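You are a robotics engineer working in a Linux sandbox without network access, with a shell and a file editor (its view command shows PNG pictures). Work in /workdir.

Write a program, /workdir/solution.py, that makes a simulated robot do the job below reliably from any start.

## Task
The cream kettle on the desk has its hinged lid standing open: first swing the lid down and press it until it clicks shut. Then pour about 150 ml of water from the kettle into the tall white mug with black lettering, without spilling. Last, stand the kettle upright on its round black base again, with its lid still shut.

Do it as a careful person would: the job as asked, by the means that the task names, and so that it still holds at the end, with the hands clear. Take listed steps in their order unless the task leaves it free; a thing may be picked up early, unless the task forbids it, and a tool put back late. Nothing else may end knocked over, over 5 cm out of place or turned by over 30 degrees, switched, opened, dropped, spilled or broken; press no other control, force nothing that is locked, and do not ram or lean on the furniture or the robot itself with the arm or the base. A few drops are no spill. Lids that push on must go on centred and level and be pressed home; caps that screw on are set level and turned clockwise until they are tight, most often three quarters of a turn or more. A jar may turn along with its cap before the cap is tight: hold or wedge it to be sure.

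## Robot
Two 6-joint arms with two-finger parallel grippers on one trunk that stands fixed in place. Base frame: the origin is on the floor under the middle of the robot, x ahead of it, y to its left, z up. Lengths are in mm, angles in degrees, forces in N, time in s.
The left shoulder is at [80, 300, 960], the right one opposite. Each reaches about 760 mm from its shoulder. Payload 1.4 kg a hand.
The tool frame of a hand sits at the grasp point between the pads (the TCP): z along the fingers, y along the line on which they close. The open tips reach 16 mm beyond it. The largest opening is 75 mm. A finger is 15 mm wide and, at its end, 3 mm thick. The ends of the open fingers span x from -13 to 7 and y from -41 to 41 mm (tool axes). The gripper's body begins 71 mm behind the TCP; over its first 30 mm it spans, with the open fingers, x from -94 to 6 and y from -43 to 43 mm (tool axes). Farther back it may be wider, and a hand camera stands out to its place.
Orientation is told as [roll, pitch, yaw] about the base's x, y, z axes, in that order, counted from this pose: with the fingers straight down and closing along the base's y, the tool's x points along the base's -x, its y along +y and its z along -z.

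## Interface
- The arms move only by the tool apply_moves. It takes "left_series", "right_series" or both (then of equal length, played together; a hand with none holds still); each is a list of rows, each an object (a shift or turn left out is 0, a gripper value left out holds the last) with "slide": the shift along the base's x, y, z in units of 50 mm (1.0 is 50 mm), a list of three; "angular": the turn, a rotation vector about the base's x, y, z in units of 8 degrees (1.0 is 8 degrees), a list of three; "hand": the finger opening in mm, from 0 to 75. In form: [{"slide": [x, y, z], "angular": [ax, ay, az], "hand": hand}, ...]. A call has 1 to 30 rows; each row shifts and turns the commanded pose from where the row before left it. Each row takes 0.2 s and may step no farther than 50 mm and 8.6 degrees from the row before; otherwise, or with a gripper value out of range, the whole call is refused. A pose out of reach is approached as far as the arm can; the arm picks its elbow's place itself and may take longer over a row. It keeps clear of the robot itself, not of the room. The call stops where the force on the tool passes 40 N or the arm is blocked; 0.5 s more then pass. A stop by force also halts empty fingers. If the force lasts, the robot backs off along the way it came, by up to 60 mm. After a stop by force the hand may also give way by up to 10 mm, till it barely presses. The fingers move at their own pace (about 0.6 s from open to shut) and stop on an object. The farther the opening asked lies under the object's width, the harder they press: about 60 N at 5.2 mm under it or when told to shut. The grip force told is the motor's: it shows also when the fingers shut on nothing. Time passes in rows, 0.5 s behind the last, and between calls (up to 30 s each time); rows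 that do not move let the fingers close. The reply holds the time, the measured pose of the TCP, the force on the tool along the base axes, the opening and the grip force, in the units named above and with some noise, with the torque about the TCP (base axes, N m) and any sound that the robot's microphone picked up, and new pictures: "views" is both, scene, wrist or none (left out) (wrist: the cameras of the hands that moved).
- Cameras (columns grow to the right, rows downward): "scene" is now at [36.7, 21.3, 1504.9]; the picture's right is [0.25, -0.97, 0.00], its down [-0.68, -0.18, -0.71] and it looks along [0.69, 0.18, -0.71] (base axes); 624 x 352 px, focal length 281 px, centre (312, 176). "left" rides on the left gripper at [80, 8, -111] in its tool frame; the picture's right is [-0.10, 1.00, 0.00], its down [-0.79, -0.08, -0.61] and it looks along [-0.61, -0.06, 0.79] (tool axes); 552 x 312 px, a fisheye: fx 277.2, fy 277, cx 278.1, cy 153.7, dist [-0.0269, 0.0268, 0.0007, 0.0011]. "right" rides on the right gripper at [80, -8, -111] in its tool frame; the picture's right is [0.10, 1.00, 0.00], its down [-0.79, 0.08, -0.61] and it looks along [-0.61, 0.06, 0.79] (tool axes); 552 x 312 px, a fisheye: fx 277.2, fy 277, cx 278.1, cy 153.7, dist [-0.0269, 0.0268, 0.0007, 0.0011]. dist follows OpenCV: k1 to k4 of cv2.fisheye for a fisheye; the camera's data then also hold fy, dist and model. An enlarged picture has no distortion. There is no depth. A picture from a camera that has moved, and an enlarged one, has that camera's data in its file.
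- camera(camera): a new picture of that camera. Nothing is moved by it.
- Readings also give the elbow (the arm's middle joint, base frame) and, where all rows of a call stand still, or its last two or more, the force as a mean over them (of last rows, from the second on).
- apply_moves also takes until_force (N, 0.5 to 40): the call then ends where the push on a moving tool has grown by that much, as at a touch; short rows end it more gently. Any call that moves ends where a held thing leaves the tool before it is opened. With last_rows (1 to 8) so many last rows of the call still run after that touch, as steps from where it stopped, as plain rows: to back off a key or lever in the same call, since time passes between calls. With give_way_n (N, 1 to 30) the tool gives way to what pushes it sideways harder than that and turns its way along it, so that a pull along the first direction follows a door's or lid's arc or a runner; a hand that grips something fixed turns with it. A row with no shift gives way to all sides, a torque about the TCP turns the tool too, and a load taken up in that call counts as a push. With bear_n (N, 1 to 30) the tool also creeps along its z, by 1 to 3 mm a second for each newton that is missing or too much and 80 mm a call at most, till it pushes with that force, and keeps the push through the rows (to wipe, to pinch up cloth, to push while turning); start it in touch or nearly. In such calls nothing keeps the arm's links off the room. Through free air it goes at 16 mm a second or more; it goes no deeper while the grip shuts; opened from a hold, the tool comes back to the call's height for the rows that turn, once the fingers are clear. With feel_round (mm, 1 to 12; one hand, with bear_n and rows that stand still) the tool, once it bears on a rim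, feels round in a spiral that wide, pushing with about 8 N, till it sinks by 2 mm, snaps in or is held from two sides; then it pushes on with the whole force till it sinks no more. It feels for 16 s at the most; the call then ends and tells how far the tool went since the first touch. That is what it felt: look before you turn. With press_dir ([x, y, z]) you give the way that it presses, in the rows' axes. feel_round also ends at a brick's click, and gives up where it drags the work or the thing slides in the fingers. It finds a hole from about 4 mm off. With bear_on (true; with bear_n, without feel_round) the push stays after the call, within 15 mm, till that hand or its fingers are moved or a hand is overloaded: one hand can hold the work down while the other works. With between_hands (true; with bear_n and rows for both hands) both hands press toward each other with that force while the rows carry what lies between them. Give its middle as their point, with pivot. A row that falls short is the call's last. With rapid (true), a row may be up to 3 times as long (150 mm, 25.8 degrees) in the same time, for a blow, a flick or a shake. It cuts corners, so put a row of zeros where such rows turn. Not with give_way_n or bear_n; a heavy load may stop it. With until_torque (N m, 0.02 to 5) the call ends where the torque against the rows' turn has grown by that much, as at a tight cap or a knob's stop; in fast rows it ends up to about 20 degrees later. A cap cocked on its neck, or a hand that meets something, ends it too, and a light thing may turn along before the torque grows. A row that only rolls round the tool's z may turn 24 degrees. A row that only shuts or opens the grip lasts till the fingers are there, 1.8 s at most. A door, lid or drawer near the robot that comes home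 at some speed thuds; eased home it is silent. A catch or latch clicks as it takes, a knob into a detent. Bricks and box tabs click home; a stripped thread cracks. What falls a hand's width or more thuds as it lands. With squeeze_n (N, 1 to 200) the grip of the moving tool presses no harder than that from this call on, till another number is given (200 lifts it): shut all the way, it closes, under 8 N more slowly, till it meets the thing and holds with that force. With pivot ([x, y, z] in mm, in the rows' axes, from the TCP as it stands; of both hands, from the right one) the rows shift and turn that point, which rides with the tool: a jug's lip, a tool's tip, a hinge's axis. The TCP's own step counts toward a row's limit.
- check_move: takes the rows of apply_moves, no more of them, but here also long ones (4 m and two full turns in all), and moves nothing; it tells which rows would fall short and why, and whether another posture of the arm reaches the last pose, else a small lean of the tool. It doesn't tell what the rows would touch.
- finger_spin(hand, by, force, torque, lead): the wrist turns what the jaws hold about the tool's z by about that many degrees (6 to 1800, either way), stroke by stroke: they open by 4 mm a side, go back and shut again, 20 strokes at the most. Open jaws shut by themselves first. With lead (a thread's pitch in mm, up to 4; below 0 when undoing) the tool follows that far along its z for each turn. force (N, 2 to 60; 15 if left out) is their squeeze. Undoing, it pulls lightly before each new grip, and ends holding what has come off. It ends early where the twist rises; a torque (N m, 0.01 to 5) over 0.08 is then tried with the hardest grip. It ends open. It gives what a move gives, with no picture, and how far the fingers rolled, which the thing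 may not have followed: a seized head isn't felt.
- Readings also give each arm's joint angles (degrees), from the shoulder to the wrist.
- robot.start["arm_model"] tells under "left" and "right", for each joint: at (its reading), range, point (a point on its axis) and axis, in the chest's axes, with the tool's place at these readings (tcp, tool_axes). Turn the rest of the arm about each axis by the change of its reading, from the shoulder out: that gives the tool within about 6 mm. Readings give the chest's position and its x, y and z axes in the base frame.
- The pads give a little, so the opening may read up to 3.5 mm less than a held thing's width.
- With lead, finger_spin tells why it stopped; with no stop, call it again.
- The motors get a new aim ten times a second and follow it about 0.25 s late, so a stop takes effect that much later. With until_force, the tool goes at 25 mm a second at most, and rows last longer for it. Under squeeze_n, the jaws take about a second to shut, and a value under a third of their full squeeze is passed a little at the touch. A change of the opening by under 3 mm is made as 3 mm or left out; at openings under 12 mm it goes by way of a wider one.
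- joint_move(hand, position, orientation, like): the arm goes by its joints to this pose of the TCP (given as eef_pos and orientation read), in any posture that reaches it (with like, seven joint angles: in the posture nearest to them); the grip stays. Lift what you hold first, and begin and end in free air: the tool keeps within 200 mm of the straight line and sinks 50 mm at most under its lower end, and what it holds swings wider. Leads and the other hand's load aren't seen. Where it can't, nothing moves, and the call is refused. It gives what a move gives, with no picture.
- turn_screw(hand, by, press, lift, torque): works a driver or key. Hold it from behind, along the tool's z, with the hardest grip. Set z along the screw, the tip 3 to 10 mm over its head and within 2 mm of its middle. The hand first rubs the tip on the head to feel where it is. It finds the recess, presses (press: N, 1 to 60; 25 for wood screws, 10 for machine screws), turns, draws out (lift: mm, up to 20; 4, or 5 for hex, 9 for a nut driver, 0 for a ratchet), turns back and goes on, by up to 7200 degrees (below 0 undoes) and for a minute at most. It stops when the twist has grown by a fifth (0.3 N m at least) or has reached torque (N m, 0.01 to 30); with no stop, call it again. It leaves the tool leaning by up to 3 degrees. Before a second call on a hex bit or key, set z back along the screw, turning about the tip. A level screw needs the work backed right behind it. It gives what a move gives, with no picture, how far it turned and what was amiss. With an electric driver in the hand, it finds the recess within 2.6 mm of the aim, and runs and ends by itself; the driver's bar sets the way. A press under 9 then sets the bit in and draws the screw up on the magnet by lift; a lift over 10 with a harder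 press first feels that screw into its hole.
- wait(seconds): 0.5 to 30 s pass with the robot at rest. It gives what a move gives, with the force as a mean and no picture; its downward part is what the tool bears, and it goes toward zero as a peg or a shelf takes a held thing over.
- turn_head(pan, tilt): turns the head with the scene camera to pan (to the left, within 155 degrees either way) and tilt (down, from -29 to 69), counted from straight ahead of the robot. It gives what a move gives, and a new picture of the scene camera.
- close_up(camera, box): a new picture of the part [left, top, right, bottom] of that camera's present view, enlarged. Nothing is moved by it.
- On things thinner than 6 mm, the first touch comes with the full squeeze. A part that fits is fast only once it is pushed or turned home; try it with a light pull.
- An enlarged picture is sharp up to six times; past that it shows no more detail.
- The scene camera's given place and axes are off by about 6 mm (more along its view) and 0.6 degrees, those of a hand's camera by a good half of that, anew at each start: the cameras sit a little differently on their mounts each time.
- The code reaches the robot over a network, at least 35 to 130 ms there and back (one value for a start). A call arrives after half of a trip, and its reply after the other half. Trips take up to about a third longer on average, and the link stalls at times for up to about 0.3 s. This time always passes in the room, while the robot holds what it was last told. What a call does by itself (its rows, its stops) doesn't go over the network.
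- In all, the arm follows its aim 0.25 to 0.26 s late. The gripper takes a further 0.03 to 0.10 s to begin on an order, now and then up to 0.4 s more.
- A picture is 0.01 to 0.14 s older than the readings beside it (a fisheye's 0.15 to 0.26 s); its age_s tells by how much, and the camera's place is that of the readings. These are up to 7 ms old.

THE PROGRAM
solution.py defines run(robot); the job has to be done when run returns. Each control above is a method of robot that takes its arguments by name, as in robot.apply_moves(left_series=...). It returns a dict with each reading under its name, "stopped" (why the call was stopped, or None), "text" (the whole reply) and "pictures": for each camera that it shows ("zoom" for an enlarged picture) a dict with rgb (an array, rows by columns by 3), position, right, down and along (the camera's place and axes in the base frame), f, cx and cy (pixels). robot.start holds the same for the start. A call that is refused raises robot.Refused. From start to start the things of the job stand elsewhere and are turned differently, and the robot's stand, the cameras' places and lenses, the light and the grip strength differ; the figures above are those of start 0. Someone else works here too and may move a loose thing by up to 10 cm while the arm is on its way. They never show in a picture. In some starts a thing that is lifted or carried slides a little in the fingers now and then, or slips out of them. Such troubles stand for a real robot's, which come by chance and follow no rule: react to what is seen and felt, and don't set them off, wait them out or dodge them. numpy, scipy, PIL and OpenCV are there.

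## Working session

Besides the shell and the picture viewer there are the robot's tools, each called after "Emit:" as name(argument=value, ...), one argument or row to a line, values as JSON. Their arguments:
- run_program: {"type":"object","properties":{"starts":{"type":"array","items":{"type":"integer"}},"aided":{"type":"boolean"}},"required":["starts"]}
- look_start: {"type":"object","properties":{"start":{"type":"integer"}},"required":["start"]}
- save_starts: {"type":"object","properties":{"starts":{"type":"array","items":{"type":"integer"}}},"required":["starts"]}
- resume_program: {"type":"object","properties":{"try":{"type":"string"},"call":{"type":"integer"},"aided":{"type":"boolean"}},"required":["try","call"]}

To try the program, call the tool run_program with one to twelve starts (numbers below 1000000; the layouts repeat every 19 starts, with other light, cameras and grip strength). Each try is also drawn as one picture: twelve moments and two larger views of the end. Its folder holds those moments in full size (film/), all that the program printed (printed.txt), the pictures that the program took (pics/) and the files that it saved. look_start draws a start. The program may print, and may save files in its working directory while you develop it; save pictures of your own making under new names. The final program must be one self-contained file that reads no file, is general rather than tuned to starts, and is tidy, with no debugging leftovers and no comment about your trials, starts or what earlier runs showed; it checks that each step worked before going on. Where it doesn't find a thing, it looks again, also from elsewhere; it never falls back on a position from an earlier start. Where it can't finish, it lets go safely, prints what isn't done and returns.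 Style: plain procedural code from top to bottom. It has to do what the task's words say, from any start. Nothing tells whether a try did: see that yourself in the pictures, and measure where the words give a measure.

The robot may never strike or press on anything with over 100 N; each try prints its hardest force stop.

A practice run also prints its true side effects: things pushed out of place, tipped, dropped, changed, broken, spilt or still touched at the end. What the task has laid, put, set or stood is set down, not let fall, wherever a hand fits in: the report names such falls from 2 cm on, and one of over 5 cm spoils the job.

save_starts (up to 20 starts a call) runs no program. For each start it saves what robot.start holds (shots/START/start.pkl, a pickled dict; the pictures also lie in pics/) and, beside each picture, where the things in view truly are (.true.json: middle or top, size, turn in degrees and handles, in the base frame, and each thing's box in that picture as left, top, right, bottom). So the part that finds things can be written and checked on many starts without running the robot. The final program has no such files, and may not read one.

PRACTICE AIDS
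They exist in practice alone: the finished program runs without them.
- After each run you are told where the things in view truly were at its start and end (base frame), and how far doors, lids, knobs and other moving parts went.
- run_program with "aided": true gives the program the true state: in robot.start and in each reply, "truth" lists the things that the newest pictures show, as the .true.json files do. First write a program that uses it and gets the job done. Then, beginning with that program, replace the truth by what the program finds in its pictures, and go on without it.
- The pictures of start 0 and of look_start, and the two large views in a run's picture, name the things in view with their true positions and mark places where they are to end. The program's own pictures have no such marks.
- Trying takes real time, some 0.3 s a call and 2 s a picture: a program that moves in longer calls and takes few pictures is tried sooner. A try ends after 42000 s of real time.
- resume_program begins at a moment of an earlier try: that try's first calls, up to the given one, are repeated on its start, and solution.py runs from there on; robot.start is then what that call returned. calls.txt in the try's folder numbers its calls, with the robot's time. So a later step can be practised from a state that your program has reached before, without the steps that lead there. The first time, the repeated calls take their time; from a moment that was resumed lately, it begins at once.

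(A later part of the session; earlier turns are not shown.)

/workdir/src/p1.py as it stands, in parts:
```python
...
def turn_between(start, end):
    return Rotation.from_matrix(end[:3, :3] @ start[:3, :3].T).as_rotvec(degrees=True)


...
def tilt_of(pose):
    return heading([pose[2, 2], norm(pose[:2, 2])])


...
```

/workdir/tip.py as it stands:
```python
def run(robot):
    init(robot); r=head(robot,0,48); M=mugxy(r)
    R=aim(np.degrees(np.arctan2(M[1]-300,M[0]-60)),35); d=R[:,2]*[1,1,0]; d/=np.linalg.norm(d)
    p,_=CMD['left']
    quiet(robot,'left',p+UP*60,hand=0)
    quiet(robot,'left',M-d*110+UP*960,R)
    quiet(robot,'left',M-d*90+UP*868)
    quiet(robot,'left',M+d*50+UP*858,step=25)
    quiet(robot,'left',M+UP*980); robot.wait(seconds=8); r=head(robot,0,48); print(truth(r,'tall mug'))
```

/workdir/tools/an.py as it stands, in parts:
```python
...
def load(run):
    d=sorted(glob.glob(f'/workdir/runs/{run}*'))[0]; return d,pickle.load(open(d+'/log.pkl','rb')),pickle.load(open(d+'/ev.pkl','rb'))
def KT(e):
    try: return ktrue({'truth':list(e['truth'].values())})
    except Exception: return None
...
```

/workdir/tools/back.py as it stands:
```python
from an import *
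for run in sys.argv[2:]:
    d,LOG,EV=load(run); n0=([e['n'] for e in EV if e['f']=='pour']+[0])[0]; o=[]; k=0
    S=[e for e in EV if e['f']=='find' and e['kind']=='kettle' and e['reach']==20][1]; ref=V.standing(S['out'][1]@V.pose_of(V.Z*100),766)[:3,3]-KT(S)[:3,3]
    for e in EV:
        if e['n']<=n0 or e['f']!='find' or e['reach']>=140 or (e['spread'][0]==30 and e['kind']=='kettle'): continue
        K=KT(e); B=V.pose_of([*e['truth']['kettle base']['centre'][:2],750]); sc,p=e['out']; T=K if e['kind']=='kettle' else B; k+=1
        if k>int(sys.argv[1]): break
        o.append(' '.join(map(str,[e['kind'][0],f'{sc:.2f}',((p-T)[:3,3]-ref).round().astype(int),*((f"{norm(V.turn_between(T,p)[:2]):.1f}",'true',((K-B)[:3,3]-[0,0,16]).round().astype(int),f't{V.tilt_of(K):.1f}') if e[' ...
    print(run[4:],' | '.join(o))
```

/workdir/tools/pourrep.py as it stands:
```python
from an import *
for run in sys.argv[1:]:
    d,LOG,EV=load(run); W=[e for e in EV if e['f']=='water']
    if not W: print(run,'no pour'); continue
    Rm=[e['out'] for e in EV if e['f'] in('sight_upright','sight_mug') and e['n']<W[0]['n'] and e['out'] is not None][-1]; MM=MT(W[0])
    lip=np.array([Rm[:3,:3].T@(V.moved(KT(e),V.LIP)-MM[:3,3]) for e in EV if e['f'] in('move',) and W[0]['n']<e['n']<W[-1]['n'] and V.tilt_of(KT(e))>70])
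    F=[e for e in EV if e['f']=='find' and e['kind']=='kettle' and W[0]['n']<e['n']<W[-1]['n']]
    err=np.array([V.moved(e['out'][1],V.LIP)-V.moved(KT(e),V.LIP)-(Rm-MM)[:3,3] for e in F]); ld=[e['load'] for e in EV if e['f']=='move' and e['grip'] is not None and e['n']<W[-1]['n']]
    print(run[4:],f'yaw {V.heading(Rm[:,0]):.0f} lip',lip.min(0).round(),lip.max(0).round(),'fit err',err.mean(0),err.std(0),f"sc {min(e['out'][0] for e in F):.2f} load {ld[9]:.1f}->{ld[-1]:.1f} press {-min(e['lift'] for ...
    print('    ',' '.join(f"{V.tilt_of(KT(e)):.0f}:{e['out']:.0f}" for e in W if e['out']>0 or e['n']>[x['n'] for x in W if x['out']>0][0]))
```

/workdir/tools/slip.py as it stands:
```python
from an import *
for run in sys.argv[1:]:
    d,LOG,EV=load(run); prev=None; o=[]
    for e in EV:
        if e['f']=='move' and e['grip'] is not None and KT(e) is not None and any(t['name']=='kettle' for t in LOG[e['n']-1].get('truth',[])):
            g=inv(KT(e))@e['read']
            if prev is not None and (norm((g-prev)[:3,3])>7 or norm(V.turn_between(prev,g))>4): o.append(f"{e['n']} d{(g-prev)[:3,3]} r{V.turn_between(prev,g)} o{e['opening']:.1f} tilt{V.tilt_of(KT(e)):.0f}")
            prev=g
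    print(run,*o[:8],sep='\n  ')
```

```bash
cd /workdir/tools && python3 pourrep.py 032_start2 032_start3 032_start4 032_start6 032_start7; python3 back.py 4 032_start2 032_start3 032_start4 032_start6 032_start7
```

```text
start2 yaw -8 lip [-13.  -5. 157.] [ -7.   8. 172.] fit err [-0.9  2.3 -8.4] [0.8 1.  2.2] sc 0.53 load 11.8->8.9 press -0
     80:39 80:77 79:88 81:104 81:122 81:120 81:132 80:149 73:144
start3 yaw -8 lip [-14.  -4. 153.] [ -8.   7. 171.] fit err [-0.5  1.4 -6.4] [0.6 0.7 1.3] sc 0.54 load 12.7->10.0 press -0
     80:57 80:75 80:73 82:110 81:130 82:122 82:140 74:153
start4 yaw -8 lip [-15.  -4. 154.] [-11.   6. 168.] fit err [ 2.   0.2 -4.7] [0.5 0.7 1. ] sc 0.56 load 11.3->8.0 press 9
     81:55 81:53 82:57 82:75 83:92 83:102 84:118 83:108 84:112 85:126 85:153 77:157
start6 yaw -8 lip [-13.  -2. 156.] [ -5.   6. 173.] fit err [ 0.1 -0.8 -6.3] [0.5 0.8 1.3] sc 0.52 load 10.9->6.8 press 15
     79:39 79:55 80:61 80:71 80:104 81:102 82:118 81:128 83:140 82:144 83:161 75:165
start7 yaw -8 lip [-15.  -3. 156.] [-11.   3. 171.] fit err [ 1.1  0.2 -5.8] [0.8 0.9 1.7] sc 0.53 load 11.0->7.8 press 15
     84:45 85:71 84:98 85:104 84:120 85:120 85:124 87:134 87:136 89:173 80:171
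start2 b 0.61 [ 3 -1  1] | k 0.56 [-1 -2  0] 1.2 true [-26  47  96] t11.1 | k 0.59 [4 0 2] 1.8 true [ 2  8 36] t3.3 | k 0.57 [5 0 1] 1.9 true [-7  9 11] t5.6
start3 b 0.64 [ 3 -1  0] | k 0.62 [ 3  0 -1] 1.3 true [ -7 -11  88] t0.8 | k 0.61 [ 3 -1  0] 1.6 true [ 0  4 49] t1.8 | k 0.60 [ 4 -1  1] 1.8 true [-1  3 24] t2.0
start4 b 0.62 [ 2 -1  1] | k 0.59 [ 0 -1  2] 1.3 true [ 2 10 90] t1.8 | k 0.58 [ 4 -1  1] 1.8 true [ 2  2 45] t1.8 | k 0.57 [3 0 2] 1.7 true [ 0  3 26] t1.7
start6 b 0.59 [ 3 -2  1] | k 0.57 [ 2 -1  1] 1.5 true [ 6  2 78] t4.5 | k 0.59 [ 2 -2  3] 1.8 true [ 4  5 43] t2.1 | k 0.56 [ 1 -2  3] 1.6 true [ 0 -1 21] t2.2
start7 b 0.60 [ 3 -1  0] | k 0.56 [ 4 -1  0] 1.6 true [ -1 -15  90] t1.4 | k 0.58 [ 3 -1  1] 1.7 true [-2  5 47] t2.0 | k 0.58 [ 2 -2  1] 1.6 true [ 0  2 26] t1.8
```

```bash
cd /workdir/tools && python3 slip.py 032_start2 032_start3 032_start4 032_start6 032_start7; python3 an.py 032_start6 f 0 60 | cut -c1-220; cat ../runs/032_start6/printed.txt
```

```text
032_start2
032_start3
032_start4
032_start6
  89 d[-5.1 -1.2 -6. ] r[ 0.4 -0.3 -1.1] o19.9 tilt12
  90 d[-6.2 -3.  -7.6] r[ 0.7 -0.7 -0.6] o19.9 tilt22
  91 d[-2.8 -1.7 -7. ] r[ 0.8 -0.4 -0.6] o19.9 tilt31
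  92 d[ 0.6 -2.  -7.3] r[ 1.  -0.3 -0. ] o19.9 tilt41
  98 d[ 4.2 -5.9  2.1] r[-1.6 -0.1  3.8] o19.9 tilt43
  182 d[-1.2 -1.8  7. ] r[-0.6 -0.4  0.4] o19.9 tilt61
032_start7
6 find 6.4 kettle 0 f=252 sc=0.61 cpu=0.96 vs guess [204.1 418.7   5. ] [  -0.5    0.8 -133.7] vs truth [ 3.8 13.7  5. ] [0.4 0.7 1.3]
6 find 6.4 kettle 82.0 f=252 sc=0.68 cpu=0.91 vs guess [205.9 420.5   1.5] [   0.     0.6 -132.3] vs truth [ 5.6 15.4  1.4] [0.5 0.2 2.7]
7 find 6.4 kettle 0 f=1050 sc=0.59 cpu=0.13 vs guess [-8.1 -6.7 12. ] [ 1.1  0.3 20.2] vs truth [-2.8  9.6 12. ] [1.  0.5 0.4]
7 find 6.4 kettle 82.0 f=1050 sc=0.70 cpu=0.12 vs guess [-7.3 -6.1 10.6] [ 0.7  0.1 20.6] vs truth [-2.1 10.2 10.5] [0.7 0.2 0.8]
9 - 9.9 mug None f=252 sc=0.57 cpu=0.13 vs guess [ 68.7 187.3   0.1] [ 0.1  0.  -0. ] vs truth [ 4.4 11.4  0.1] [ 0.1  0.  -0. ]
10 - 9.9 mug None f=1822 sc=0.59 cpu=0.05 vs guess [-4.9 -0.6  2.1] [ 0.1 -0.1 -0. ] vs truth [-0.5 10.9  2.1] [ 0.1 -0.1 -0. ]
17 shut 17.1 kettle 82.0 f=277 sc=0.58 cpu=0.09 vs guess [ 19.1 -24.2  21.8] [ 5.9 -0.4  0.1] vs truth [ 17.  -14.   21.8] [ 5.9 -0.3  0.9]
43 - 40.7 kettle 0 f=277 sc=0.36 cpu=0.07 vs guess [ 13.2 -15.4   5.9] [ 0.1 -4.1  0.7] vs truth [ 34.1 -44.7   5.8] [ 0.3 -3.9 -2.2]
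47 - 43.8 kettle 0 f=277 sc=0.34 cpu=0.07 vs guess [ 15.5 -19.3   1.7] [-5.1 -4.9 -1. ] vs truth [ 36.5 -48.7   1.6] [-4.9 -4.9 -3.9]
50 - 46.3 kettle 0 f=277 sc=0.34 cpu=0.06 vs guess [ 10.7 -12.8   6.4] [-5.5 -5.6  1.3] vs truth [ 31.6 -42.2   6.4] [-5.3 -5.6 -1.5]
Trouble: the left hand's camera did not find the kettle.
The mug holds about 165 ml.
```

```bash
cd /workdir/tools && python3 an.py 032_start6 fi 38 85 | cut -c1-220; python3 an.py 032_start6 m 17 50 | cut -c1-200
```

```text
43 - 40.7 kettle 0 f=277 sc=0.36 cpu=0.07 vs guess [ 13.2 -15.4   5.9] [ 0.1 -4.1  0.7] vs truth [ 34.1 -44.7   5.8] [ 0.3 -3.9 -2.2]
47 - 43.8 kettle 0 f=277 sc=0.34 cpu=0.07 vs guess [ 15.5 -19.3   1.7] [-5.1 -4.9 -1. ] vs truth [ 36.5 -48.7   1.6] [-4.9 -4.9 -3.9]
50 - 46.3 kettle 0 f=277 sc=0.34 cpu=0.06 vs guess [ 10.7 -12.8   6.4] [-5.5 -5.6  1.3] vs truth [ 31.6 -42.2   6.4] [-5.3 -5.6 -1.5]
63 find 59.4 kettle 0 f=252 sc=0.69 cpu=0.86 vs guess [194.  421.5  -1. ] [   0.     0.3 -129.4] vs truth [-1.6 13.  -1.1] [0.4 0.2 2. ]
63 find 59.4 kettle 82.0 f=252 sc=0.56 cpu=0.85 vs guess [194.8 422.9  -2.9] [   0.3   -0.1 -128.3] vs truth [-0.8 14.4 -3. ] [ 0.1 -0.1  3.1]
64 find 59.4 kettle 0 f=1034 sc=0.69 cpu=0.09 vs guess [-3.5 -4.3  3.9] [-0.2 -0.9 21.4] vs truth [-5.3  9.3  3.8] [ 0.1 -0.8  0.9]
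64 find 59.4 kettle 82.0 f=1034 sc=0.52 cpu=0.09 vs guess [-2.5 -4.   3.1] [-0.1 -0.3 21.2] vs truth [-4.3  9.5  3.1] [ 0.1 -0.2  0.8]
66 - 62.6 mug None f=252 sc=0.56 cpu=0.12 vs guess [ 68.4 187.3   0.1] [0.1 0.  0. ] vs truth [ 4.2 11.5  0.1] [0.1 0.  0. ]
67 - 62.6 mug None f=1825 sc=0.58 cpu=0.04 vs guess [-4.2 -0.6  2. ] [ 0.  -0.1  0. ] vs truth [-0.1 10.8  2. ] [ 0.  -0.1  0. ]
74 take 69.5 kettle 0 f=277 sc=0.65 cpu=0.07 vs guess [  4.  -21.3  17.2] [-4.  -6.2 -1.1] vs truth [ -1.3 -12.   21. ] [-3.9 -6.9 -0.1]
78 take 73.0 kettle 0 f=277 sc=0.61 cpu=0.04 vs guess [-13.3   7.    2.2] [ 0.1 -0.3  1. ] vs truth [-17.6   0.9   6. ] [ 0.2 -1.   1.9]
18 shut 18.3 l L0.0 o0 miss [ 2.6 -0.2  1.3] 0.2 lid 81.7 F [1.9, -0.2, 2.2] 
19 shut 19.2 l L0.0 o0 miss [-0.   1.2  0.5] 0.3 lid 81.7 F [-7.4, 2.9, -4.0] 
20 shut 20.0 l L0.0 o0 miss [-1.8  0.2 -0.2] 0.4 lid 70.7 F [-7.0, 1.9, -3.8] 
21 shut 20.9 l L0.0 o0 miss [-1.3  0.9 -1.4] 0.2 lid 2.9 F [-8.4, 2.5, -4.1] 
22 shut 21.7 l L0.0 o0 miss [-0.3 -0.   0.1] 0.3 lid 2.9 F [-9.4, 3.7, -4.5] 
23 shut 22.6 l L0.0 o0 miss [0.2 0.3 0.3] 0.2 lid 2.9 F [-5.3, 1.7, -2.1] 
24 shut 23.5 l L0.0 o0 miss [-0.5  0.1 -1.9] 0.5 lid 2.9 F [-5.5, 2.3, -3.1] 
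25 shut 24.4 l L0.0 o0 miss [ 9.8 -1.5 14.7] 3.3 lid 2.8 F [7.7, -1.8, 4.3] 
26 shut 25.3 l L0.0 o0 miss [ 9.1 -2.4 14.1] 3.7 lid 2.7 F [11.0, -2.6, 4.4] 
27 shut 26.1 l L0.0 o0 miss [ 7.7 -1.7 13. ] 3.2 lid 2.7 F [2.2, -0.1, 2.4] 
28 shut 26.9 l L-3.0 o0 miss [10.3 -3.  16.4] 3.8 lid 2.4 F [8.7, -1.9, 9.1] 
29 shut 27.7 l L-6.0 o0 miss [ 9.  -3.2 13.7] 3.7 lid 2.2 F [0.5, 0.4, 7.5] 
30 shut 28.6 l L-9.0 o0 miss [ 9.4 -2.7 11.7] 3.3 lid 2.2 F [-2.2, 1.4, 8.9] 
31 shut 29.4 l L-12.0 o0 miss [ 9.3 -3.8  9.7] 3.1 lid 1.9 F [4.9, 0.1, 13.5] 
32 shut 30.2 l L-15.0 o0 miss [ 7.9 -3.   4.2] 2.4 lid -0.0 F [-0.3, 0.5, 14.0] click
33 shut 31.1 l L0.0 o0 miss [4.6 1.4 8.1] 2.1 lid -0.0 F [-6.6, 2.9, -3.1] click
34 shut 32.0 l L0.0 o0 miss [ -2.9   3.6 -27.6] 4.3 lid -0.0 F [4.8, -1.2, 0.8] click
35 shut 32.8 l L0.0 o0 miss [-2.9  0.9 -4.9] 1.5 lid -0.0 F [-1.5, 0.9, -4.1] click
36 shut 33.6 l L0.0 o0 miss [-2.2  0.6 -5.1] 0.8 lid -0.0 F [6.9, -1.7, 2.5] click
37 shut 34.9 l L0.0 o0 miss [-1.  -1.1  4.6] 0.4 lid -0.0 F [5.3, -1.1, 2.5] click
38 shut 35.7 l L0.0 o0 miss [-1.8  0.8 -2.8] 0.3 lid -0.0 F [-0.5, 0.9, -0.2] click
39 shut 36.6 l L0.0 o0 miss [-0.9 -0.2  3.2] 0.2 lid -0.0 F [-4.4, 1.7, -2.6] click
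41 - 39.4 l L0.0 o44 miss [ 1.3 -1.7  0.4] 0.6 lid -0.0 F [1.8, -1.4, 2.1] click
44 - 41.7 l L0.0 o44 miss [-2.6  1.1 -4.4] 1.2 lid -0.0 F [0.1, -1.4, -3.7] click
45 - 42.5 l L0.0 o44 miss [ 1.6 -0.8 -0.4] 0.4 lid -0.0 F [2.6, -0.5, -0.3] click
48 - 45.0 l L0.0 o44 miss [0.6 0.6 0.6] 0.4 lid -0.0 F [-0.5, 1.9, 0.2] click
```

View /workdir/v/o.png

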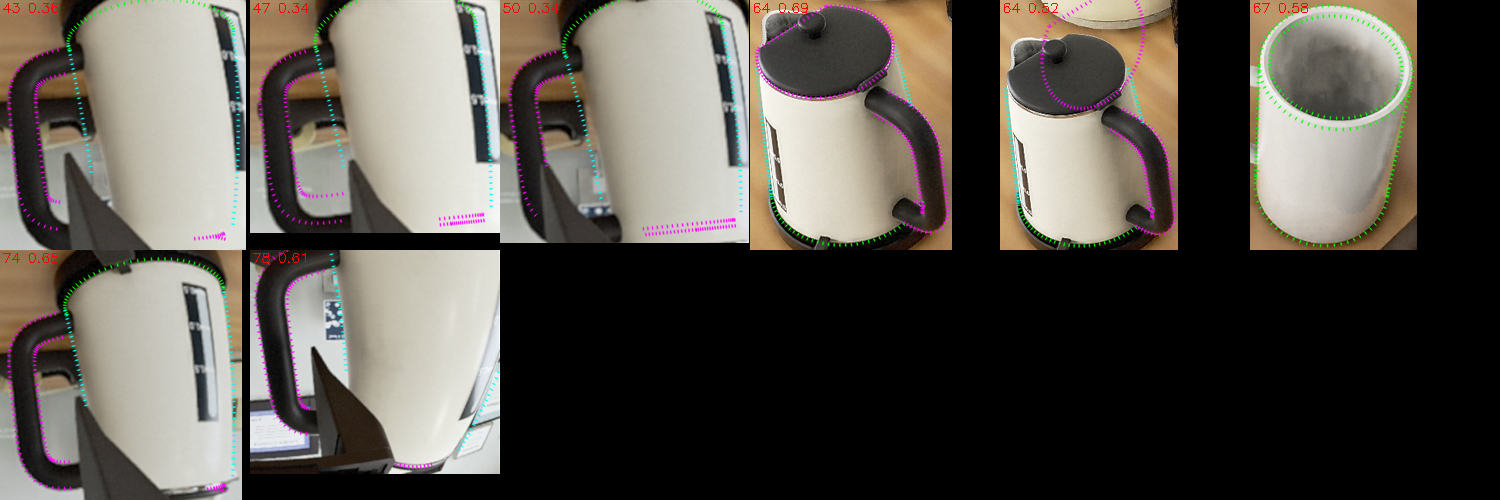

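```bash
cd /workdir/tools && python3 - <<'E'
from an import *
d,LOG,EV=load('032_start2')
print([(e['f'],e['n0'],e['n']) for e in EV if e['f'] in ('pour','put_back','take_kettle','check_kettle')])
E
python3 an.py 032_start2 mf 135 200 | cut -c1-210; cat slip.py
```

```text
[('take_kettle', 31, 50), ('pour', 50, 141), ('put_back', 141, 178), ('check_kettle', 178, 182)]
135 pour 85.8 l L8.9 o19 miss [-2.1 -0.6  1.5] 0.3 lip [ 8.5 12.   8.2] foot [12.8 32.4  6.2] [ 3.4 -1.2 -5.2] tilt 59.5
136 pour 86.7 l L8.8 o19 miss [1.4 1.5 3.9] 0.5 lip [13.  22.4 10.4] foot [16.  36.7  9. ] [ 5.  -1.3 -2.5] tilt 51.7
137 pour 87.5 l L9.2 o19 miss [-1.2 -0.3  2.7] 0.4 lip [ 9.4 22.1  9.6] foot [12.3 34.6  8.2] [ 5.3 -1.4 -1.2] tilt 42.7
138 pour 88.4 l L9.1 o19 miss [-1.3 -0.5 -1.8] 1.0 lip [ 2.4 21.1 -0.8] foot [ 0.4 37.3  4.1] [ 6.7  1.3 -1.6] tilt 44.1
139 pour 89.2 l L9.4 o19 miss [ 0.1  0.5 -1.3] 0.8 lip [ 0.5 24.1 -4.4] foot [-6.  37.7  4.7] [ 6.5  3.7 -0.9] tilt 44.6
140 pour 90.0 l L9.6 o19 miss [ 0.3  0.7 -0.3] 0.3 lip [-2.  22.2 -3.3] foot [-11.7  37.2   6.5] [ 6.6  5.1 -1.3] tilt 44.1
141 pour 90.8 l L9.7 o19 miss [ 0.2 -0.2  0.7] 0.3 lip [-5.7 21.  -4.7] foot [-18.8  33.5   7.6] [ 6.   7.  -0.8] tilt 44.2
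142 put_ 91.7 l L9.7 o19 miss [-0.5  2.5  2.4] 0.7 lip [-3.2 15.5 12.1] foot [-14.1  44.8   3.9] [11.7  3.6 -2.4] tilt 36.6
143 put_ 92.5 l L9.5 o19 miss [0.1 0.7 1.5] 0.1 lip [-5.2 12.7  8.6] foot [-18.8  41.5   4.6] [11.5  5.3 -0.9] tilt 30.6
144 put_ 93.3 l L9.6 o19 miss [0.6 0.  2.2] 0.3 lip [-6.4 11.6  5.6] foot [-22.8  38.1   5.3] [10.5  6.6  0.7] tilt 24.8
145 put_ 94.2 l L9.8 o19 miss [ 0.1  0.3 -2. ] 0.5 lip [-8.6 12.5  0.6] foot [-27.1  37.5   1.9] [10.1  7.4  2.8] tilt 18.9
146 put_ 95.0 l L9.9 o19 miss [-1.4 -0.5  0.4] 0.6 lip [-10.7  10.2   1.2] foot [-30.7  33.    3.3] [8.9 7.5 4. ] tilt 13.5
147 put_ 95.9 l L10.1 o19 miss [ 0.4 -1.5  1.1] 0.5 lip [-10.2   9.1   0.9] foot [-28.7  28.8   2.3] [7.5 6.6 5.7] tilt 10.0
149 put_ 96.9 base None f=233 sc=0.69 cpu=0.04 vs guess [ 6.3  0.  -0.1] [-0.   0.1 -0. ] vs truth [ 6.7 19.8 -0.1] [-0.   0.1 -0. ]
150 put_ 96.9 base None f=1705 sc=0.61 cpu=0.04 vs guess [-3.2 -1.1  0.5] [ 0.  -0.1 -0. ] vs truth [ 3.4 18.7  0.5] [ 0.  -0.1 -0. ]
151 put_ 98.0 l L10.0 o19 miss [-4.2 -7.2 -1.4] 1.3 lip [-10.5  -3.3  -2.6] foot [-32.4  19.8  -0.6] [8.  7.3 4.1] tilt 10.5
152 put_ 98.8 l L10.1 o19 miss [-1.1  0.5 -1.3] 0.5 lip [-9.9  4.7 -1.6] foot [-31.5  28.7   0.2] [8.5 7.3 4.8] tilt 11.1
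153 put_ 99.6 l L10.3 o19 miss [-0.4 -1.5  0.4] 0.3 lip [-9.4  2.7  0.7] foot [-29.1  27.1   1.8] [8.6 6.7 4.8] tilt 10.9
155 put_ 100.8 kettle 0 f=961 sc=0.56 cpu=0.05 vs guess [-17.3  33.    0.1] [8.2 5.8 7.3] vs truth [-1.7 19.6  0.4] [-0.7 -1.   1.9]
156 put_ 101.8 l L10.3 o19 miss [  1.6   3.2 -11. ] 2.4 lip [  9.6 -17.9 -15.7] foot [ -1.  -11.1 -14.4] [ 1.7  2.8 -1.2] tilt 3.3
158 put_ 103.0 kettle 0 f=1004 sc=0.59 cpu=0.04 vs guess [ 5.8  1.9 -0.7] [ 0.8 -1.1 -0.1] vs truth [ 1.5 20.   1.6] [-0.2 -1.8  1.7]
159 put_ 103.8 l L11.0 o19 miss [  2.1   2.8 -14.1] 3.9 lip [  8.3 -18.6 -17.8] foot [-10.2 -10.2 -14.2] [ 2.1  5.2 -1.1] tilt 5.6
161 put_ 105.0 kettle 0 f=1027 sc=0.57 cpu=0.04 vs guess [2.1 2.  0.8] [ 0.3 -0.1 -0.1] vs truth [ 2.5 20.2  0.7] [-0.  -1.9  1.8]
162 put_ 105.8 l L12.4 o19 miss [  1.5   1.4 -13.2] 3.8 lip [  5.7 -21.9 -16.3] foot [-12.  -13.8 -12.9] [ 2.   4.9 -1.2] tilt 5.3
163 put_ 106.6 l L13.9 o19 miss [ 2.8 -0.7 -4.4] 2.6 lip [  5.6 -23.8  -4.3] foot [ -6.3 -16.5  -2.7] [ 1.8  3.2 -1.2] tilt 3.7
164 put_ 107.4 l L12.8 o19 miss [ 1.9 -0.2 -0.7] 1.5 lip [  3.3 -23.1   2. ] foot [ -4.1 -17.9   2.7] [ 1.1  1.8 -1.5] tilt 2.1
165 put_ 108.2 l L7.5 o19 miss [-1.   1.8 -4.2] 1.2 lip [ -2.2 -19.1  -0. ] foot [ -3.5 -18.2   0.1] [ 0.   0.1 -1.1] tilt 0.1
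166 put_ 109.0 l L0.0 o19 miss [-2.4  1.4 -7.1] 0.6 lip [ -2.8 -19.9   0.3] foot [ -3.4 -18.6   0.2] [ 0.  -0.2 -1.3] tilt 0.2
168 put_ 110.1 kettle 0 f=1038 sc=0.59 cpu=0.05 vs guess [-0.8 -0.2  8.2] [-0.2 -0.9  0.3] vs truth [ 0.3 20.4  2. ] [-0.2 -1.4  1.8]
169 put_ 111.0 l L0.0 o19 miss [-4.8 -0.2  0.5] 2.0 lid -0.0 F [2.9, -0.8, 5.8] click
171 put_ 113.4 l L0.0 o44 miss [-4.6 -1.  -4.7] 2.4 lid -0.0 F [5.8, -3.0, 0.8] click
172 put_ 114.3 l L0.0 o44 miss [ -3.4  -0.  -15.7] 3.8 lid -0.0 F [4.5, -3.3, 0.8] click
173 put_ 115.2 l L0.0 o44 miss [ -6.    1.1 -26.6] 6.3 lid -0.0 F [3.9, -3.5, -1.4] click
174 put_ 116.0 l L0.0 o44 miss [ -6.2   0.5 -28.5] 7.3 lid -0.0 F [-5.0, 1.1, 4.7] click
175 put_ 116.7 l L0.0 o44 miss [ -5.1   1.3 -28.4] 7.4 lid -0.0 F [0.2, -0.1, 0.1] click
176 put_ 117.8 l L0.0 o44 miss [-19.    6.  -69.8] 18.3 lid -0.0 F [3.3, -1.4, -5.5] click
177 put_ 118.6 l L0.0 o44 miss [-13.    3.5 -57.2] 16.3 lid -0.0 F [-1.5, 0.4, -4.1] click
178 put_ 119.4 l L0.0 o44 miss [-17.4   4.1 -59.2] 16.9 lid -0.0 F [2.6, -0.4, -4.6] click
180 find 120.5 kettle 0 f=233 sc=0.72 cpu=0.73 vs guess [198.  360.1  -1.6] [  -0.2    0.1 -133.1] vs truth [ 2.5 23.2 -1.8] [0.1 0.4 2.1]
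180 find 120.5 kettle 82.0 f=233 sc=0.58 cpu=0.72 vs guess [197.6 360.8  -3.1] [   0.1   -0.4 -132.1] vs truth [ 2.1 24.  -3.2] [-0.2 -0.   3.1]
181 find 120.5 kettle 0 f=1031 sc=0.70 cpu=0.11 vs guess [-3.2 -3.7  2.2] [-0.2 -0.7 21.4] vs truth [-1.  19.6  2.1] [-0.1 -0.6  1. ]
181 find 120.5 kettle 82.0 f=1031 sc=0.52 cpu=0.10 vs guess [ 1.6 -2.4 -3.8] [-0.2  0.1 22. ] vs truth [ 3.8 20.9 -3.9] [-0.2  0.3  1.6]
182 - 120.5 base None f=1024 sc=0.51 cpu=0.03 vs guess [ 7.7 -3.3  0.4] [-0.  0. -0.] vs truth [ 3.7 17.9  2.6] [-0.4 -0.6 45.8]
from an import *
for run in sys.argv[1:]:
    d,LOG,EV=load(run); prev=None; o=[]
    for e in EV:
        if e['f']=='move' and e['grip'] is not None and KT(e) is not None and any(t['name']=='kettle' for t in LOG[e['n']-1].get('truth',[])):
            g=inv(KT(e))@e['read']
            if prev is not None and (norm((g-prev)[:3,3])>7 or norm(V.turn_between(prev,g))>4): o.append(f"{e['n']} d{(g-prev)[:3,3]} r{V.turn_between(prev,g)} o{e['opening']:.1f} tilt{V.tilt_of(KT(e)):.0f}")
            prev=g
    print(run,*o[:8],sep='\n  ')
```

```bash
cd /workdir/tools && python3 - <<'E'
from an import *
d,LOG,EV=load('032_start2')
import pickle
st=pickle.load(open(sorted(glob.glob('/workdir/shots/*/start.pkl'))[0],'rb'))
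print(st['arm_model']['left']['range'])
for e in EV:
    if e['f']=='move' and (38<=e['n']<=50 or 151<=e['n']):
        print(e['n'],e['joints'],'like',np.array(LOG[e['n']-1]['kw']['like'])[[0,1,3,4,5,6]],'bias',e['bias'],'tcp',e['read'][:3,3], 'dip',np.degrees(np.arcsin(-e['read'][2,2])).round(1), np.degrees(np.arcsin(-e['got'][2,2])).round(1))
E
```

```text
[[-148.0, 173.0], [-88.0, 118.0], [0.0, 0.0], [2.0, 175.0], [-88.0, 88.0], [2.0, 178.0], [-118.0, 118.0]]
40 [ 26.8  39.9 118.7 -62.2  73.6  -1.4] like [ 27.1  40.5 118.  -62.4  73.8  -1. ] bias [ 0.2  0.2 -0.   0.4 -0.   0.1] tcp [541.1   5.1 886.9] dip 6.1 8.7
41 [ 27.8  45.1 112.8 -65.4  74.1   0.2] like [ 28.   45.8 112.2 -65.9  74.3   0.4] bias [ 0.1  0.4 -0.   0.2 -0.   0.1] tcp [557.6 -13.7 887.6] dip 2.5 5.1
42 [ 28.5  50.5 106.5 -68.2  74.9   1.3] like [ 28.8  51.4 105.7 -69.2  74.9   1.7] bias [ 0.1  0.5 -0.1 -0.2 -0.1  0.2] tcp [574.6 -30.4 886.7] dip -1.1 1.5
44 [ 28.3  50.4 106.4 -68.   75.5   3.8] like [ 28.5  48.7 104.7 -75.6  75.1  -0. ] bias [ 0.1  0.5 -0.1 -0.2 -0.1  0.2] tcp [576.6 -28.5 888.2] dip -1.2 1.4
45 [ 28.3  48.3 106.3 -64.1  75.1   3.2] like [ 28.6  41.7 104.1 -78.9  74.8  -4. ] bias [ 0.2 -0.9  0.3 -0.  -0.1  0.5] tcp [575.7 -29.4 894.3] dip 0.5 3.1
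46 [ 28.3  47.4 107.3 -63.9  75.    3.6] like [ 28.6  40.4 104.5 -79.1  75.1  -3.4] bias [ 0.2 -1.5  0.   0.2  0.1  0.6] tcp [572.3 -28.  895.6] dip 0.8 3.5
47 [ 28.3  46.6 107.2 -62.9  75.    3.9] like [ 28.6  39.6 103.  -79.7  75.4  -3.6] bias [ 0.2 -1.5 -0.1  0.1  0.2  0.8] tcp [572.5 -28.5 900. ] dip 0.9 3.5
48 [ 28.5  46.2 107.3 -63.3  75.2   3.7] like [ 28.6  39.4 102.7 -80.9  75.5  -3.9] bias [ 0.2 -1.3 -0.3  0.1  0.2  0.9] tcp [572.4 -29.7 905.3] dip 0.2 2.9
49 [ 28.5  41.9 106.9 -59.2  75.2   3.8] like [ 28.5  35.5 102.3 -75.9  75.4  -3.9] bias [ 0.1 -0.9 -0.3 -0.1  0.3  0.9] tcp [573.8 -30.1 935.9] dip -0.4 2.2
50 [ 28.3  35.9 105.3 -52.2  75.2   3.8] like [ 28.5  29.3 100.5 -68.4  75.4  -4.1] bias [ 0.2 -1.  -0.3  0.   0.3  0.7] tcp [575.9 -28.7 980.9] dip -1.0 1.7
151 [ 10.1  29.3 117.  -57.2  55.8   4.5] like [  9.7  25.8 113.  -71.2  56.3  -2.3] bias [-0.3  0.3 -0.2  0.6  0.2  0.5] tcp [579.8 109.2 979.1] dip -0.7 1.9
152 [ 17.4  31.5 112.9 -54.9  64.2   4. ] like [ 17.3  28.2 108.6 -69.   64.6  -2.9] bias [-0.3  0.5 -0.3  0.5  0.2  0.5] tcp [583.8  57.  978.9] dip -0.5 2.2
153 [ 24.9  35.5 105.8 -52.2  71.5   3.9] like [ 24.6  31.9 101.8 -65.7  72.   -3.2] bias [-0.3  0.5 -0.2  0.6  0.3  0.4] tcp [585.3  -4.8 980.2] dip -0.8 1.9
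156 [ 24.5  50.6 101.4 -71.6  65.2   9.6] like [ 24.4  46.5  97.3 -88.   64.6   3.2] bias [-0.1  0.7 -0.   0.3  0.2  0.8] tcp [590.9 -25.6 933.2] dip -8.7 4.0
159 [ 24.9  53.  101.9 -72.4  65.5  10. ] like [ 25.1  49.3  99.3 -88.   65.3   4.3] bias [ 0.   1.5  0.5 -0.6  0.2  2.2] tcp [585.8 -28.  908.5] dip -6.8 5.6
162 [ 25.4  53.8 101.9 -73.4  65.9  10.3] like [ 25.7  50.4  99.  -88.   65.7   5. ] bias [ 0.1  2.4  1.  -1.6  0.2  3. ] tcp [583.4 -31.6 904.3] dip -7.0 5.5
163 [ 25.5  55.4 101.  -75.3  65.8   9.7] like [ 25.7  52.7  97.8 -88.   65.5   4.8] bias [ 0.1  3.   1.7 -2.8  0.4  3. ] tcp [584.7 -33.7 901.1] dip -8.1 4.5
164 [ 25.5  57.  100.9 -78.2  65.8   9.6] like [ 25.7  55.2  99.3 -88.   65.7   5.6] bias [ 0.1  3.   1.7 -2.8  0.4  3. ] tcp [583.8 -33.2 896.8] dip -9.4 3.2
165 [ 25.6  58.6 101.4 -82.3  66.3  10.2] like [ 25.7  57.6 101.  -88.   66.    9.1] bias [ 0.1  3.   1.7 -2.8  0.4  3. ] tcp [580.9 -31.2 893.3] dip -11.3 1.3
166 [ 25.6  58.8 101.6 -82.4  66.2  10.5] like [ 25.7  60.3 102.2 -82.5  66.1  14.1] bias [ 0.1  3.   1.7 -2.8  0.4  3. ] tcp [579.5 -31.6 890.4] dip -11.0 1.6
169 [ 25.7  59.9 102.  -86.2  65.9  11.4] like [ 25.7  61.8 103.3 -85.3  66.6  13.6] bias [ 0.1  3.   1.7 -2.8  0.4  3. ] tcp [574.8 -31.5 891. ] dip -13.0 -0.4
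171 [ 24.9  58.4 110.6 -88.   66.2  15.1] like [ 24.5  59.9 112.3 -88.   65.3  15.5] bias [-0.1  2.2  1.3 -2.8 -0.3  1.3] tcp [550.5 -12.9 878.2] dip -12.1 0.5
172 [ 23.4  55.  117.3 -88.   64.4  13.8] like [ 23.1  55.8 119.  -88.   63.5  13.2] bias [-0.2  1.5  1.1 -2.8 -0.6  0.1] tcp [534.8   5.7 872.1] dip -8.9 3.7
173 [ 22.2  51.2 124.7 -88.   63.1  11.5] like [ 21.7  52.  125.8 -88.   61.8  11.3] bias [-0.4  1.2  0.7 -2.8 -0.9 -0. ] tcp [515.2  24.5 866. ] dip -5.6 7.0
174 [ 21.9  51.1 124.2 -88.   61.7  11.7] like [ 21.5  51.7 124.1 -88.   61.6  11.3] bias [-0.3  1.1  0.6 -2.8 -0.2 -0.2] tcp [515.   23.9 864.1] dip -4.8 7.8
175 [ 21.9  50.9 124.2 -88.   62.2  11.7] like [ 21.7  51.6 124.5 -88.   62.7  11. ] bias [-0.2  1.   0.5 -2.8  0.2 -0.4] tcp [516.1  24.7 864.2] dip -4.6 8.0
176 [ 12.8  27.8 155.5 -88.   54.2  13.4] like [ 12.5  26.9 155.8 -88.   53.8  13.6] bias [-0.2 -0.1 -0.1 -2.8 -0.1 -0.1] tcp [414.7 111.4 885.9] dip 3.9 16.3
177 [ 12.7  26.5 154.4 -88.   53.7  13.7] like [ 12.7  25.7 154.1 -88.   53.4  13.9] bias [-0.1 -0.3  0.2 -2.8 -0.1 -0.1] tcp [420.7 108.9 898.5] dip 2.1 14.6
178 [ 12.8  26.1 155.2 -88.   53.7  13.7] like [ 12.8  25.5 155.5 -88.   53.8  13.8] bias [-0.1 -0.3 -0.2 -2.8 -0.   0. ] tcp [416.3 109.5 896.5] dip 2.6 15.1
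```

```bash
cd /workdir/tools && cat > rel.py <<'E'
from an import *
for run in sys.argv[1:]:
    d,LOG,EV=load(run); prev=None; print(run); first=None; k=0
    for e in EV:
        if e['f']=='move' and e['grip'] is not None and KT(e) is not None:
            g=inv(KT(e))@e['read']; k+=1
            if first is None: first=g
            if prev is None or norm((g-prev)[:3,3])>6 or norm(V.turn_between(prev,g))>2.5: print('  ',e['n'],(g-first)[:3,3],V.turn_between(first,g),f"o{e['opening']:.1f} tilt{V.tilt_of(KT(e)):.0f} L{e['lift']:.1f}"); prev=g
E
python3 rel.py 032_start2 032_start3
```

```text
032_start2
   44 [0. 0. 0.] [0. 0. 0.] o19.8 tilt1 L5.5
   50 [ 4.4 -2.   6.4] [-3.8 -0.8  2.6] o19.5 tilt4 L12.2
   51 [ 0.8 -3.2  5.8] [-4.8 -0.8 -0.3] o19.4 tilt11 L12.1
   53 [-4.8 -4.1  1.4] [-5.4 -0.4 -3.5] o19.4 tilt29 L11.9
   70 [-7.2 -7.1 -3.7] [-5.1 -0.7 -4.8] o19.2 tilt56 L10.5
   117 [-8.8 -7.7 -9.4] [-4.9 -0.6 -5. ] o19.2 tilt81 L9.0
   132 [-10.2 -11.   -7.3] [-7.3 -0.5 -5.8] o19.2 tilt73 L8.8
   135 [-10.2 -11.8  -2.2] [-10.1  -0.3  -6.8] o19.2 tilt59 L8.9
   138 [-7.3 -8.9  2.6] [-10.7   0.2  -6.8] o19.1 tilt44 L9.1
   147 [-1.5 -8.1  4.6] [-9.9 -0.4 -5.6] o19.1 tilt10 L10.1
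032_start3
   44 [0. 0. 0.] [0. 0. 0.] o20.0 tilt0 L5.5
   53 [-2.2  2.2  5.6] [-0.6  0.5 -1. ] o20.0 tilt38 L12.7
   69 [-6.5  3.8  1.2] [ 0.2 -0.7 -1. ] o20.0 tilt56 L11.8
   128 [-9.5  3.3 -4.1] [ 1.  -0.4 -1.1] o20.0 tilt75 L10.0
   133 [-5.5  2.9  2.2] [-0.  -0.3 -0.9] o20.0 tilt42 L10.2
   141 [-0.2 -0.   0.2] [ 0.1 -0.6 -0.3] o20.0 tilt14 L11.1
```

```bash
cd /workdir && for r in runs/032_start{2,3,6,7}; do tail -1 $r/calls.txt | cut -c1-80; done; grep -h "mug holds" runs/02[5-9]*/printed.txt runs/03*/printed.txt | tr '\n' ' '; cat tools/lib0.py tools/lib1.py tip.py > solution.py
```

```text
182 122.3 s close_up
175 120.6 s close_up
228 168.3 s close_up
196 126.8 s close_up
The mug holds about 153 ml. The mug holds about 151 ml. The mug holds about 157 ml. The mug holds about 142 ml. The mug holds about 159 ml. The mug holds about 149 ml. The mug holds about 140 ml. The mug holds about 151 ml. The mug holds about 144 ml. The mug holds about 153 ml. The mug holds about 157 ml. The mug holds about 165 ml. The mug holds about 171 ml. 
```

Emit:
resume_program(
  try="032_start7",
  call=196,
  aided=true,
)

```text
start 7: the program ran to its end; ended at 145 s after 8 calls; force stops 0; side effects: saying mug tipped; spilled 165 ml or g; saying mug was pushed out of place; something was spilt; picture: runs/033_start7/film.png
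truly, at the start (base frame, mm): kettle lid middle [578.0, 82.0, 1022.0], turned to 81.7 degrees (shut 0.0, open 82.0); kettle middle [593.0, 98.0, 864.0], turned -135.0 degrees; tall mug middle [496.0, -89.0, 813.0], turned 134.0 degrees; word block middle [453.0, -318.0, 957.0], turned -135.0 degrees; kettle switch middle [508.0, 149.0, 788.0], turned to 0.0 degrees (shut 0.0, open 14.0); sequin jar middle [516.0, -368.0, 983.0], turned -135.0 degrees; sealed sequin tube middle [516.0, -368.0, 976.0], turned -135.0 degrees; sequin jar lid middle [516.0, -368.0, 1062.0], turned -135.0 degrees; kettle base middle [615.0, 120.0, 761.0], turned -135.0 degrees; sequin jar middle [544.0, -453.0, 983.0], turned -135.0 degrees; sealed sequin tube middle [544.0, -453.0, 976.0], turned -135.0 degrees; desk top right drawer middle [566.0, 125.0, 636.0], slid to 0.0 (shut 0.0, open 330.0); sequin jar lid middle [544.0, -453.0, 1062.0], turned -135.0 degrees; paper holder middle [477.0, -534.0, 1025.0], turned -135.0 degrees; banded paper bundle middle [506.0, -503.0, 1063.0], turned -135.0 degrees; banded paper bundle middle [486.0, -523.0, 1063.0], turned -135.0 degrees
truly, at the end (base frame, mm): kettle lid middle [615.0, 116.0, 965.0], turned to -0.0 degrees (shut 0.0, open 82.0); kettle middle [595.0, 97.0, 864.0], turned -135.0 degrees; tall mug middle [514.0, -248.0, 769.0], turned -126.0 degrees; word block middle [453.0, -318.0, 957.0], turned -135.0 degrees; sequin jar lid middle [516.0, -368.0, 1062.0], turned -135.0 degrees; sequin jar middle [516.0, -368.0, 983.0], turned -135.0 degrees; sealed sequin tube middle [516.0, -368.0, 976.0], turned -135.0 degrees; tape dispenser middle [728.0, -120.0, 786.0], turned -130.0 degrees; kettle switch middle [509.0,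 147.0, 788.0], turned to 0.0 degrees (shut 0.0, open 14.0); sequin jar lid middle [544.0, -453.0, 1062.0], turned -135.0 degrees; kettle base middle [615.0, 120.0, 761.0], turned -135.0 degrees; banded paper bundle middle [506.0, -503.0, 1063.0], turned -135.0 degrees; sequin jar middle [544.0, -453.0, 983.0], turned -135.0 degrees; sealed sequin tube middle [544.0, -453.0, 976.0], turned -135.0 degrees; banded paper bundle middle [486.0, -523.0, 1063.0], turned -135.0 degrees; tape runner middle [822.0, -27.0, 766.0], turned -55.0 degrees
truly, parts that move: kettle lid turns from 0 (shut) to 82 (open) degrees: 81.7 at the start, -0 to 81.7 on the way, -0 at the end; kettle switch turns from 0 (shut) to 14 (open) degrees: 0 at the start, 0 to 0 on the way, 0 at the end; desk top right drawer slides from 0 (shut) to 330 (open) mm: 0 at the start, 0 to 0 on the way, 0 at the end
{'name': 'tall mug', 'centre': [514.0, -248.0, 769.0], 'size': [119.0, 80.0, 125.0], 'yaw': -126.0, 'tilt': 89, 'foot_top_z': [704.0, 834.0], 'handles': [[516.0, -260.0, 717.0]]}
```

Emit:
resume_program(
  try="032_start2",
  call=182,
  aided=true,
)

```text
start 2: the program ran to its end; ended at 140 s after 8 calls; force stops 0; side effects: saying mug tipped; spilled 140 ml or g; saying mug was pushed out of place; something was spilt; picture: runs/034_start2/film.png
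truly, at the start (base frame, mm): kettle lid middle [613.0, 47.0, 1022.0], turned to 81.7 degrees (shut 0.0, open 82.0); kettle middle [628.0, 63.0, 864.0], turned -135.0 degrees; tall mug middle [522.0, -141.0, 813.0], turned -148.0 degrees; word block middle [488.0, -354.0, 957.0], turned -135.0 degrees; kettle switch middle [543.0, 114.0, 788.0], turned to 0.0 degrees (shut 0.0, open 14.0); sequin jar middle [552.0, -403.0, 983.0], turned -135.0 degrees; sealed sequin tube middle [552.0, -403.0, 976.0], turned -135.0 degrees; sequin jar lid middle [552.0, -403.0, 1062.0], turned -135.0 degrees; sequin jar middle [580.0, -488.0, 983.0], turned -135.0 degrees; sealed sequin tube middle [580.0, -488.0, 976.0], turned -135.0 degrees; kettle base middle [651.0, 85.0, 761.0], turned -135.0 degrees; paper holder middle [513.0, -569.0, 1025.0], turned -135.0 degrees; sequin jar lid middle [580.0, -488.0, 1062.0], turned -135.0 degrees; banded paper bundle middle [542.0, -539.0, 1063.0], turned -135.0 degrees; banded paper bundle middle [522.0, -559.0, 1063.0], turned -135.0 degrees; desk top right drawer middle [601.0, 90.0, 636.0], slid to 0.0 (shut 0.0, open 330.0)
truly, at the end (base frame, mm): kettle lid middle [644.0, 84.0, 965.0], turned to -0.0 degrees (shut 0.0, open 82.0); kettle middle [623.0, 65.0, 864.0], turned -135.0 degrees; tall mug middle [529.0, -224.0, 780.0], turned -165.0 degrees; word block middle [488.0, -354.0, 957.0], turned -135.0 degrees; sequin jar lid middle [552.0, -403.0, 1062.0], turned -135.0 degrees; sequin jar middle [552.0, -403.0, 983.0], turned -135.0 degrees; sealed sequin tube middle [552.0, -403.0, 976.0], turned -135.0 degrees; tape dispenser middle [764.0, -156.0, 786.0], turned -130.0 degrees; kettle switch middle [538.0, 117.0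, 788.0], turned to 0.0 degrees (shut 0.0, open 14.0); kettle base middle [650.0, 85.0, 761.0], turned -135.0 degrees; sequin jar lid middle [580.0, -488.0, 1062.0], turned -135.0 degrees; sequin jar middle [580.0, -488.0, 983.0], turned -135.0 degrees; sealed sequin tube middle [580.0, -488.0, 976.0], turned -135.0 degrees; banded paper bundle middle [542.0, -539.0, 1063.0], turned -135.0 degrees; tape runner middle [858.0, -62.0, 766.0], turned -55.0 degrees; desk top right drawer middle [601.0, 90.0, 636.0], slid to 0.0 (shut 0.0, open 330.0)
truly, parts that move: kettle lid turns from 0 (shut) to 82 (open) degrees: 81.7 at the start, -0 to 81.7 on the way, -0 at the end; kettle switch turns from 0 (shut) to 14 (open) degrees: 0 at the start, 0 to 0 on the way, 0 at the end; desk top right drawer slides from 0 (shut) to 330 (open) mm: 0 at the start, 0 to 0 on the way, 0 at the end
{'name': 'tall mug', 'centre': [529.0, -224.0, 780.0], 'size': [119.0, 80.0, 125.0], 'yaw': -165.0, 'tilt': 89, 'foot_top_z': [713.0, 847.0], 'handles': [[489.0, -244.0, 751.0]]}
```

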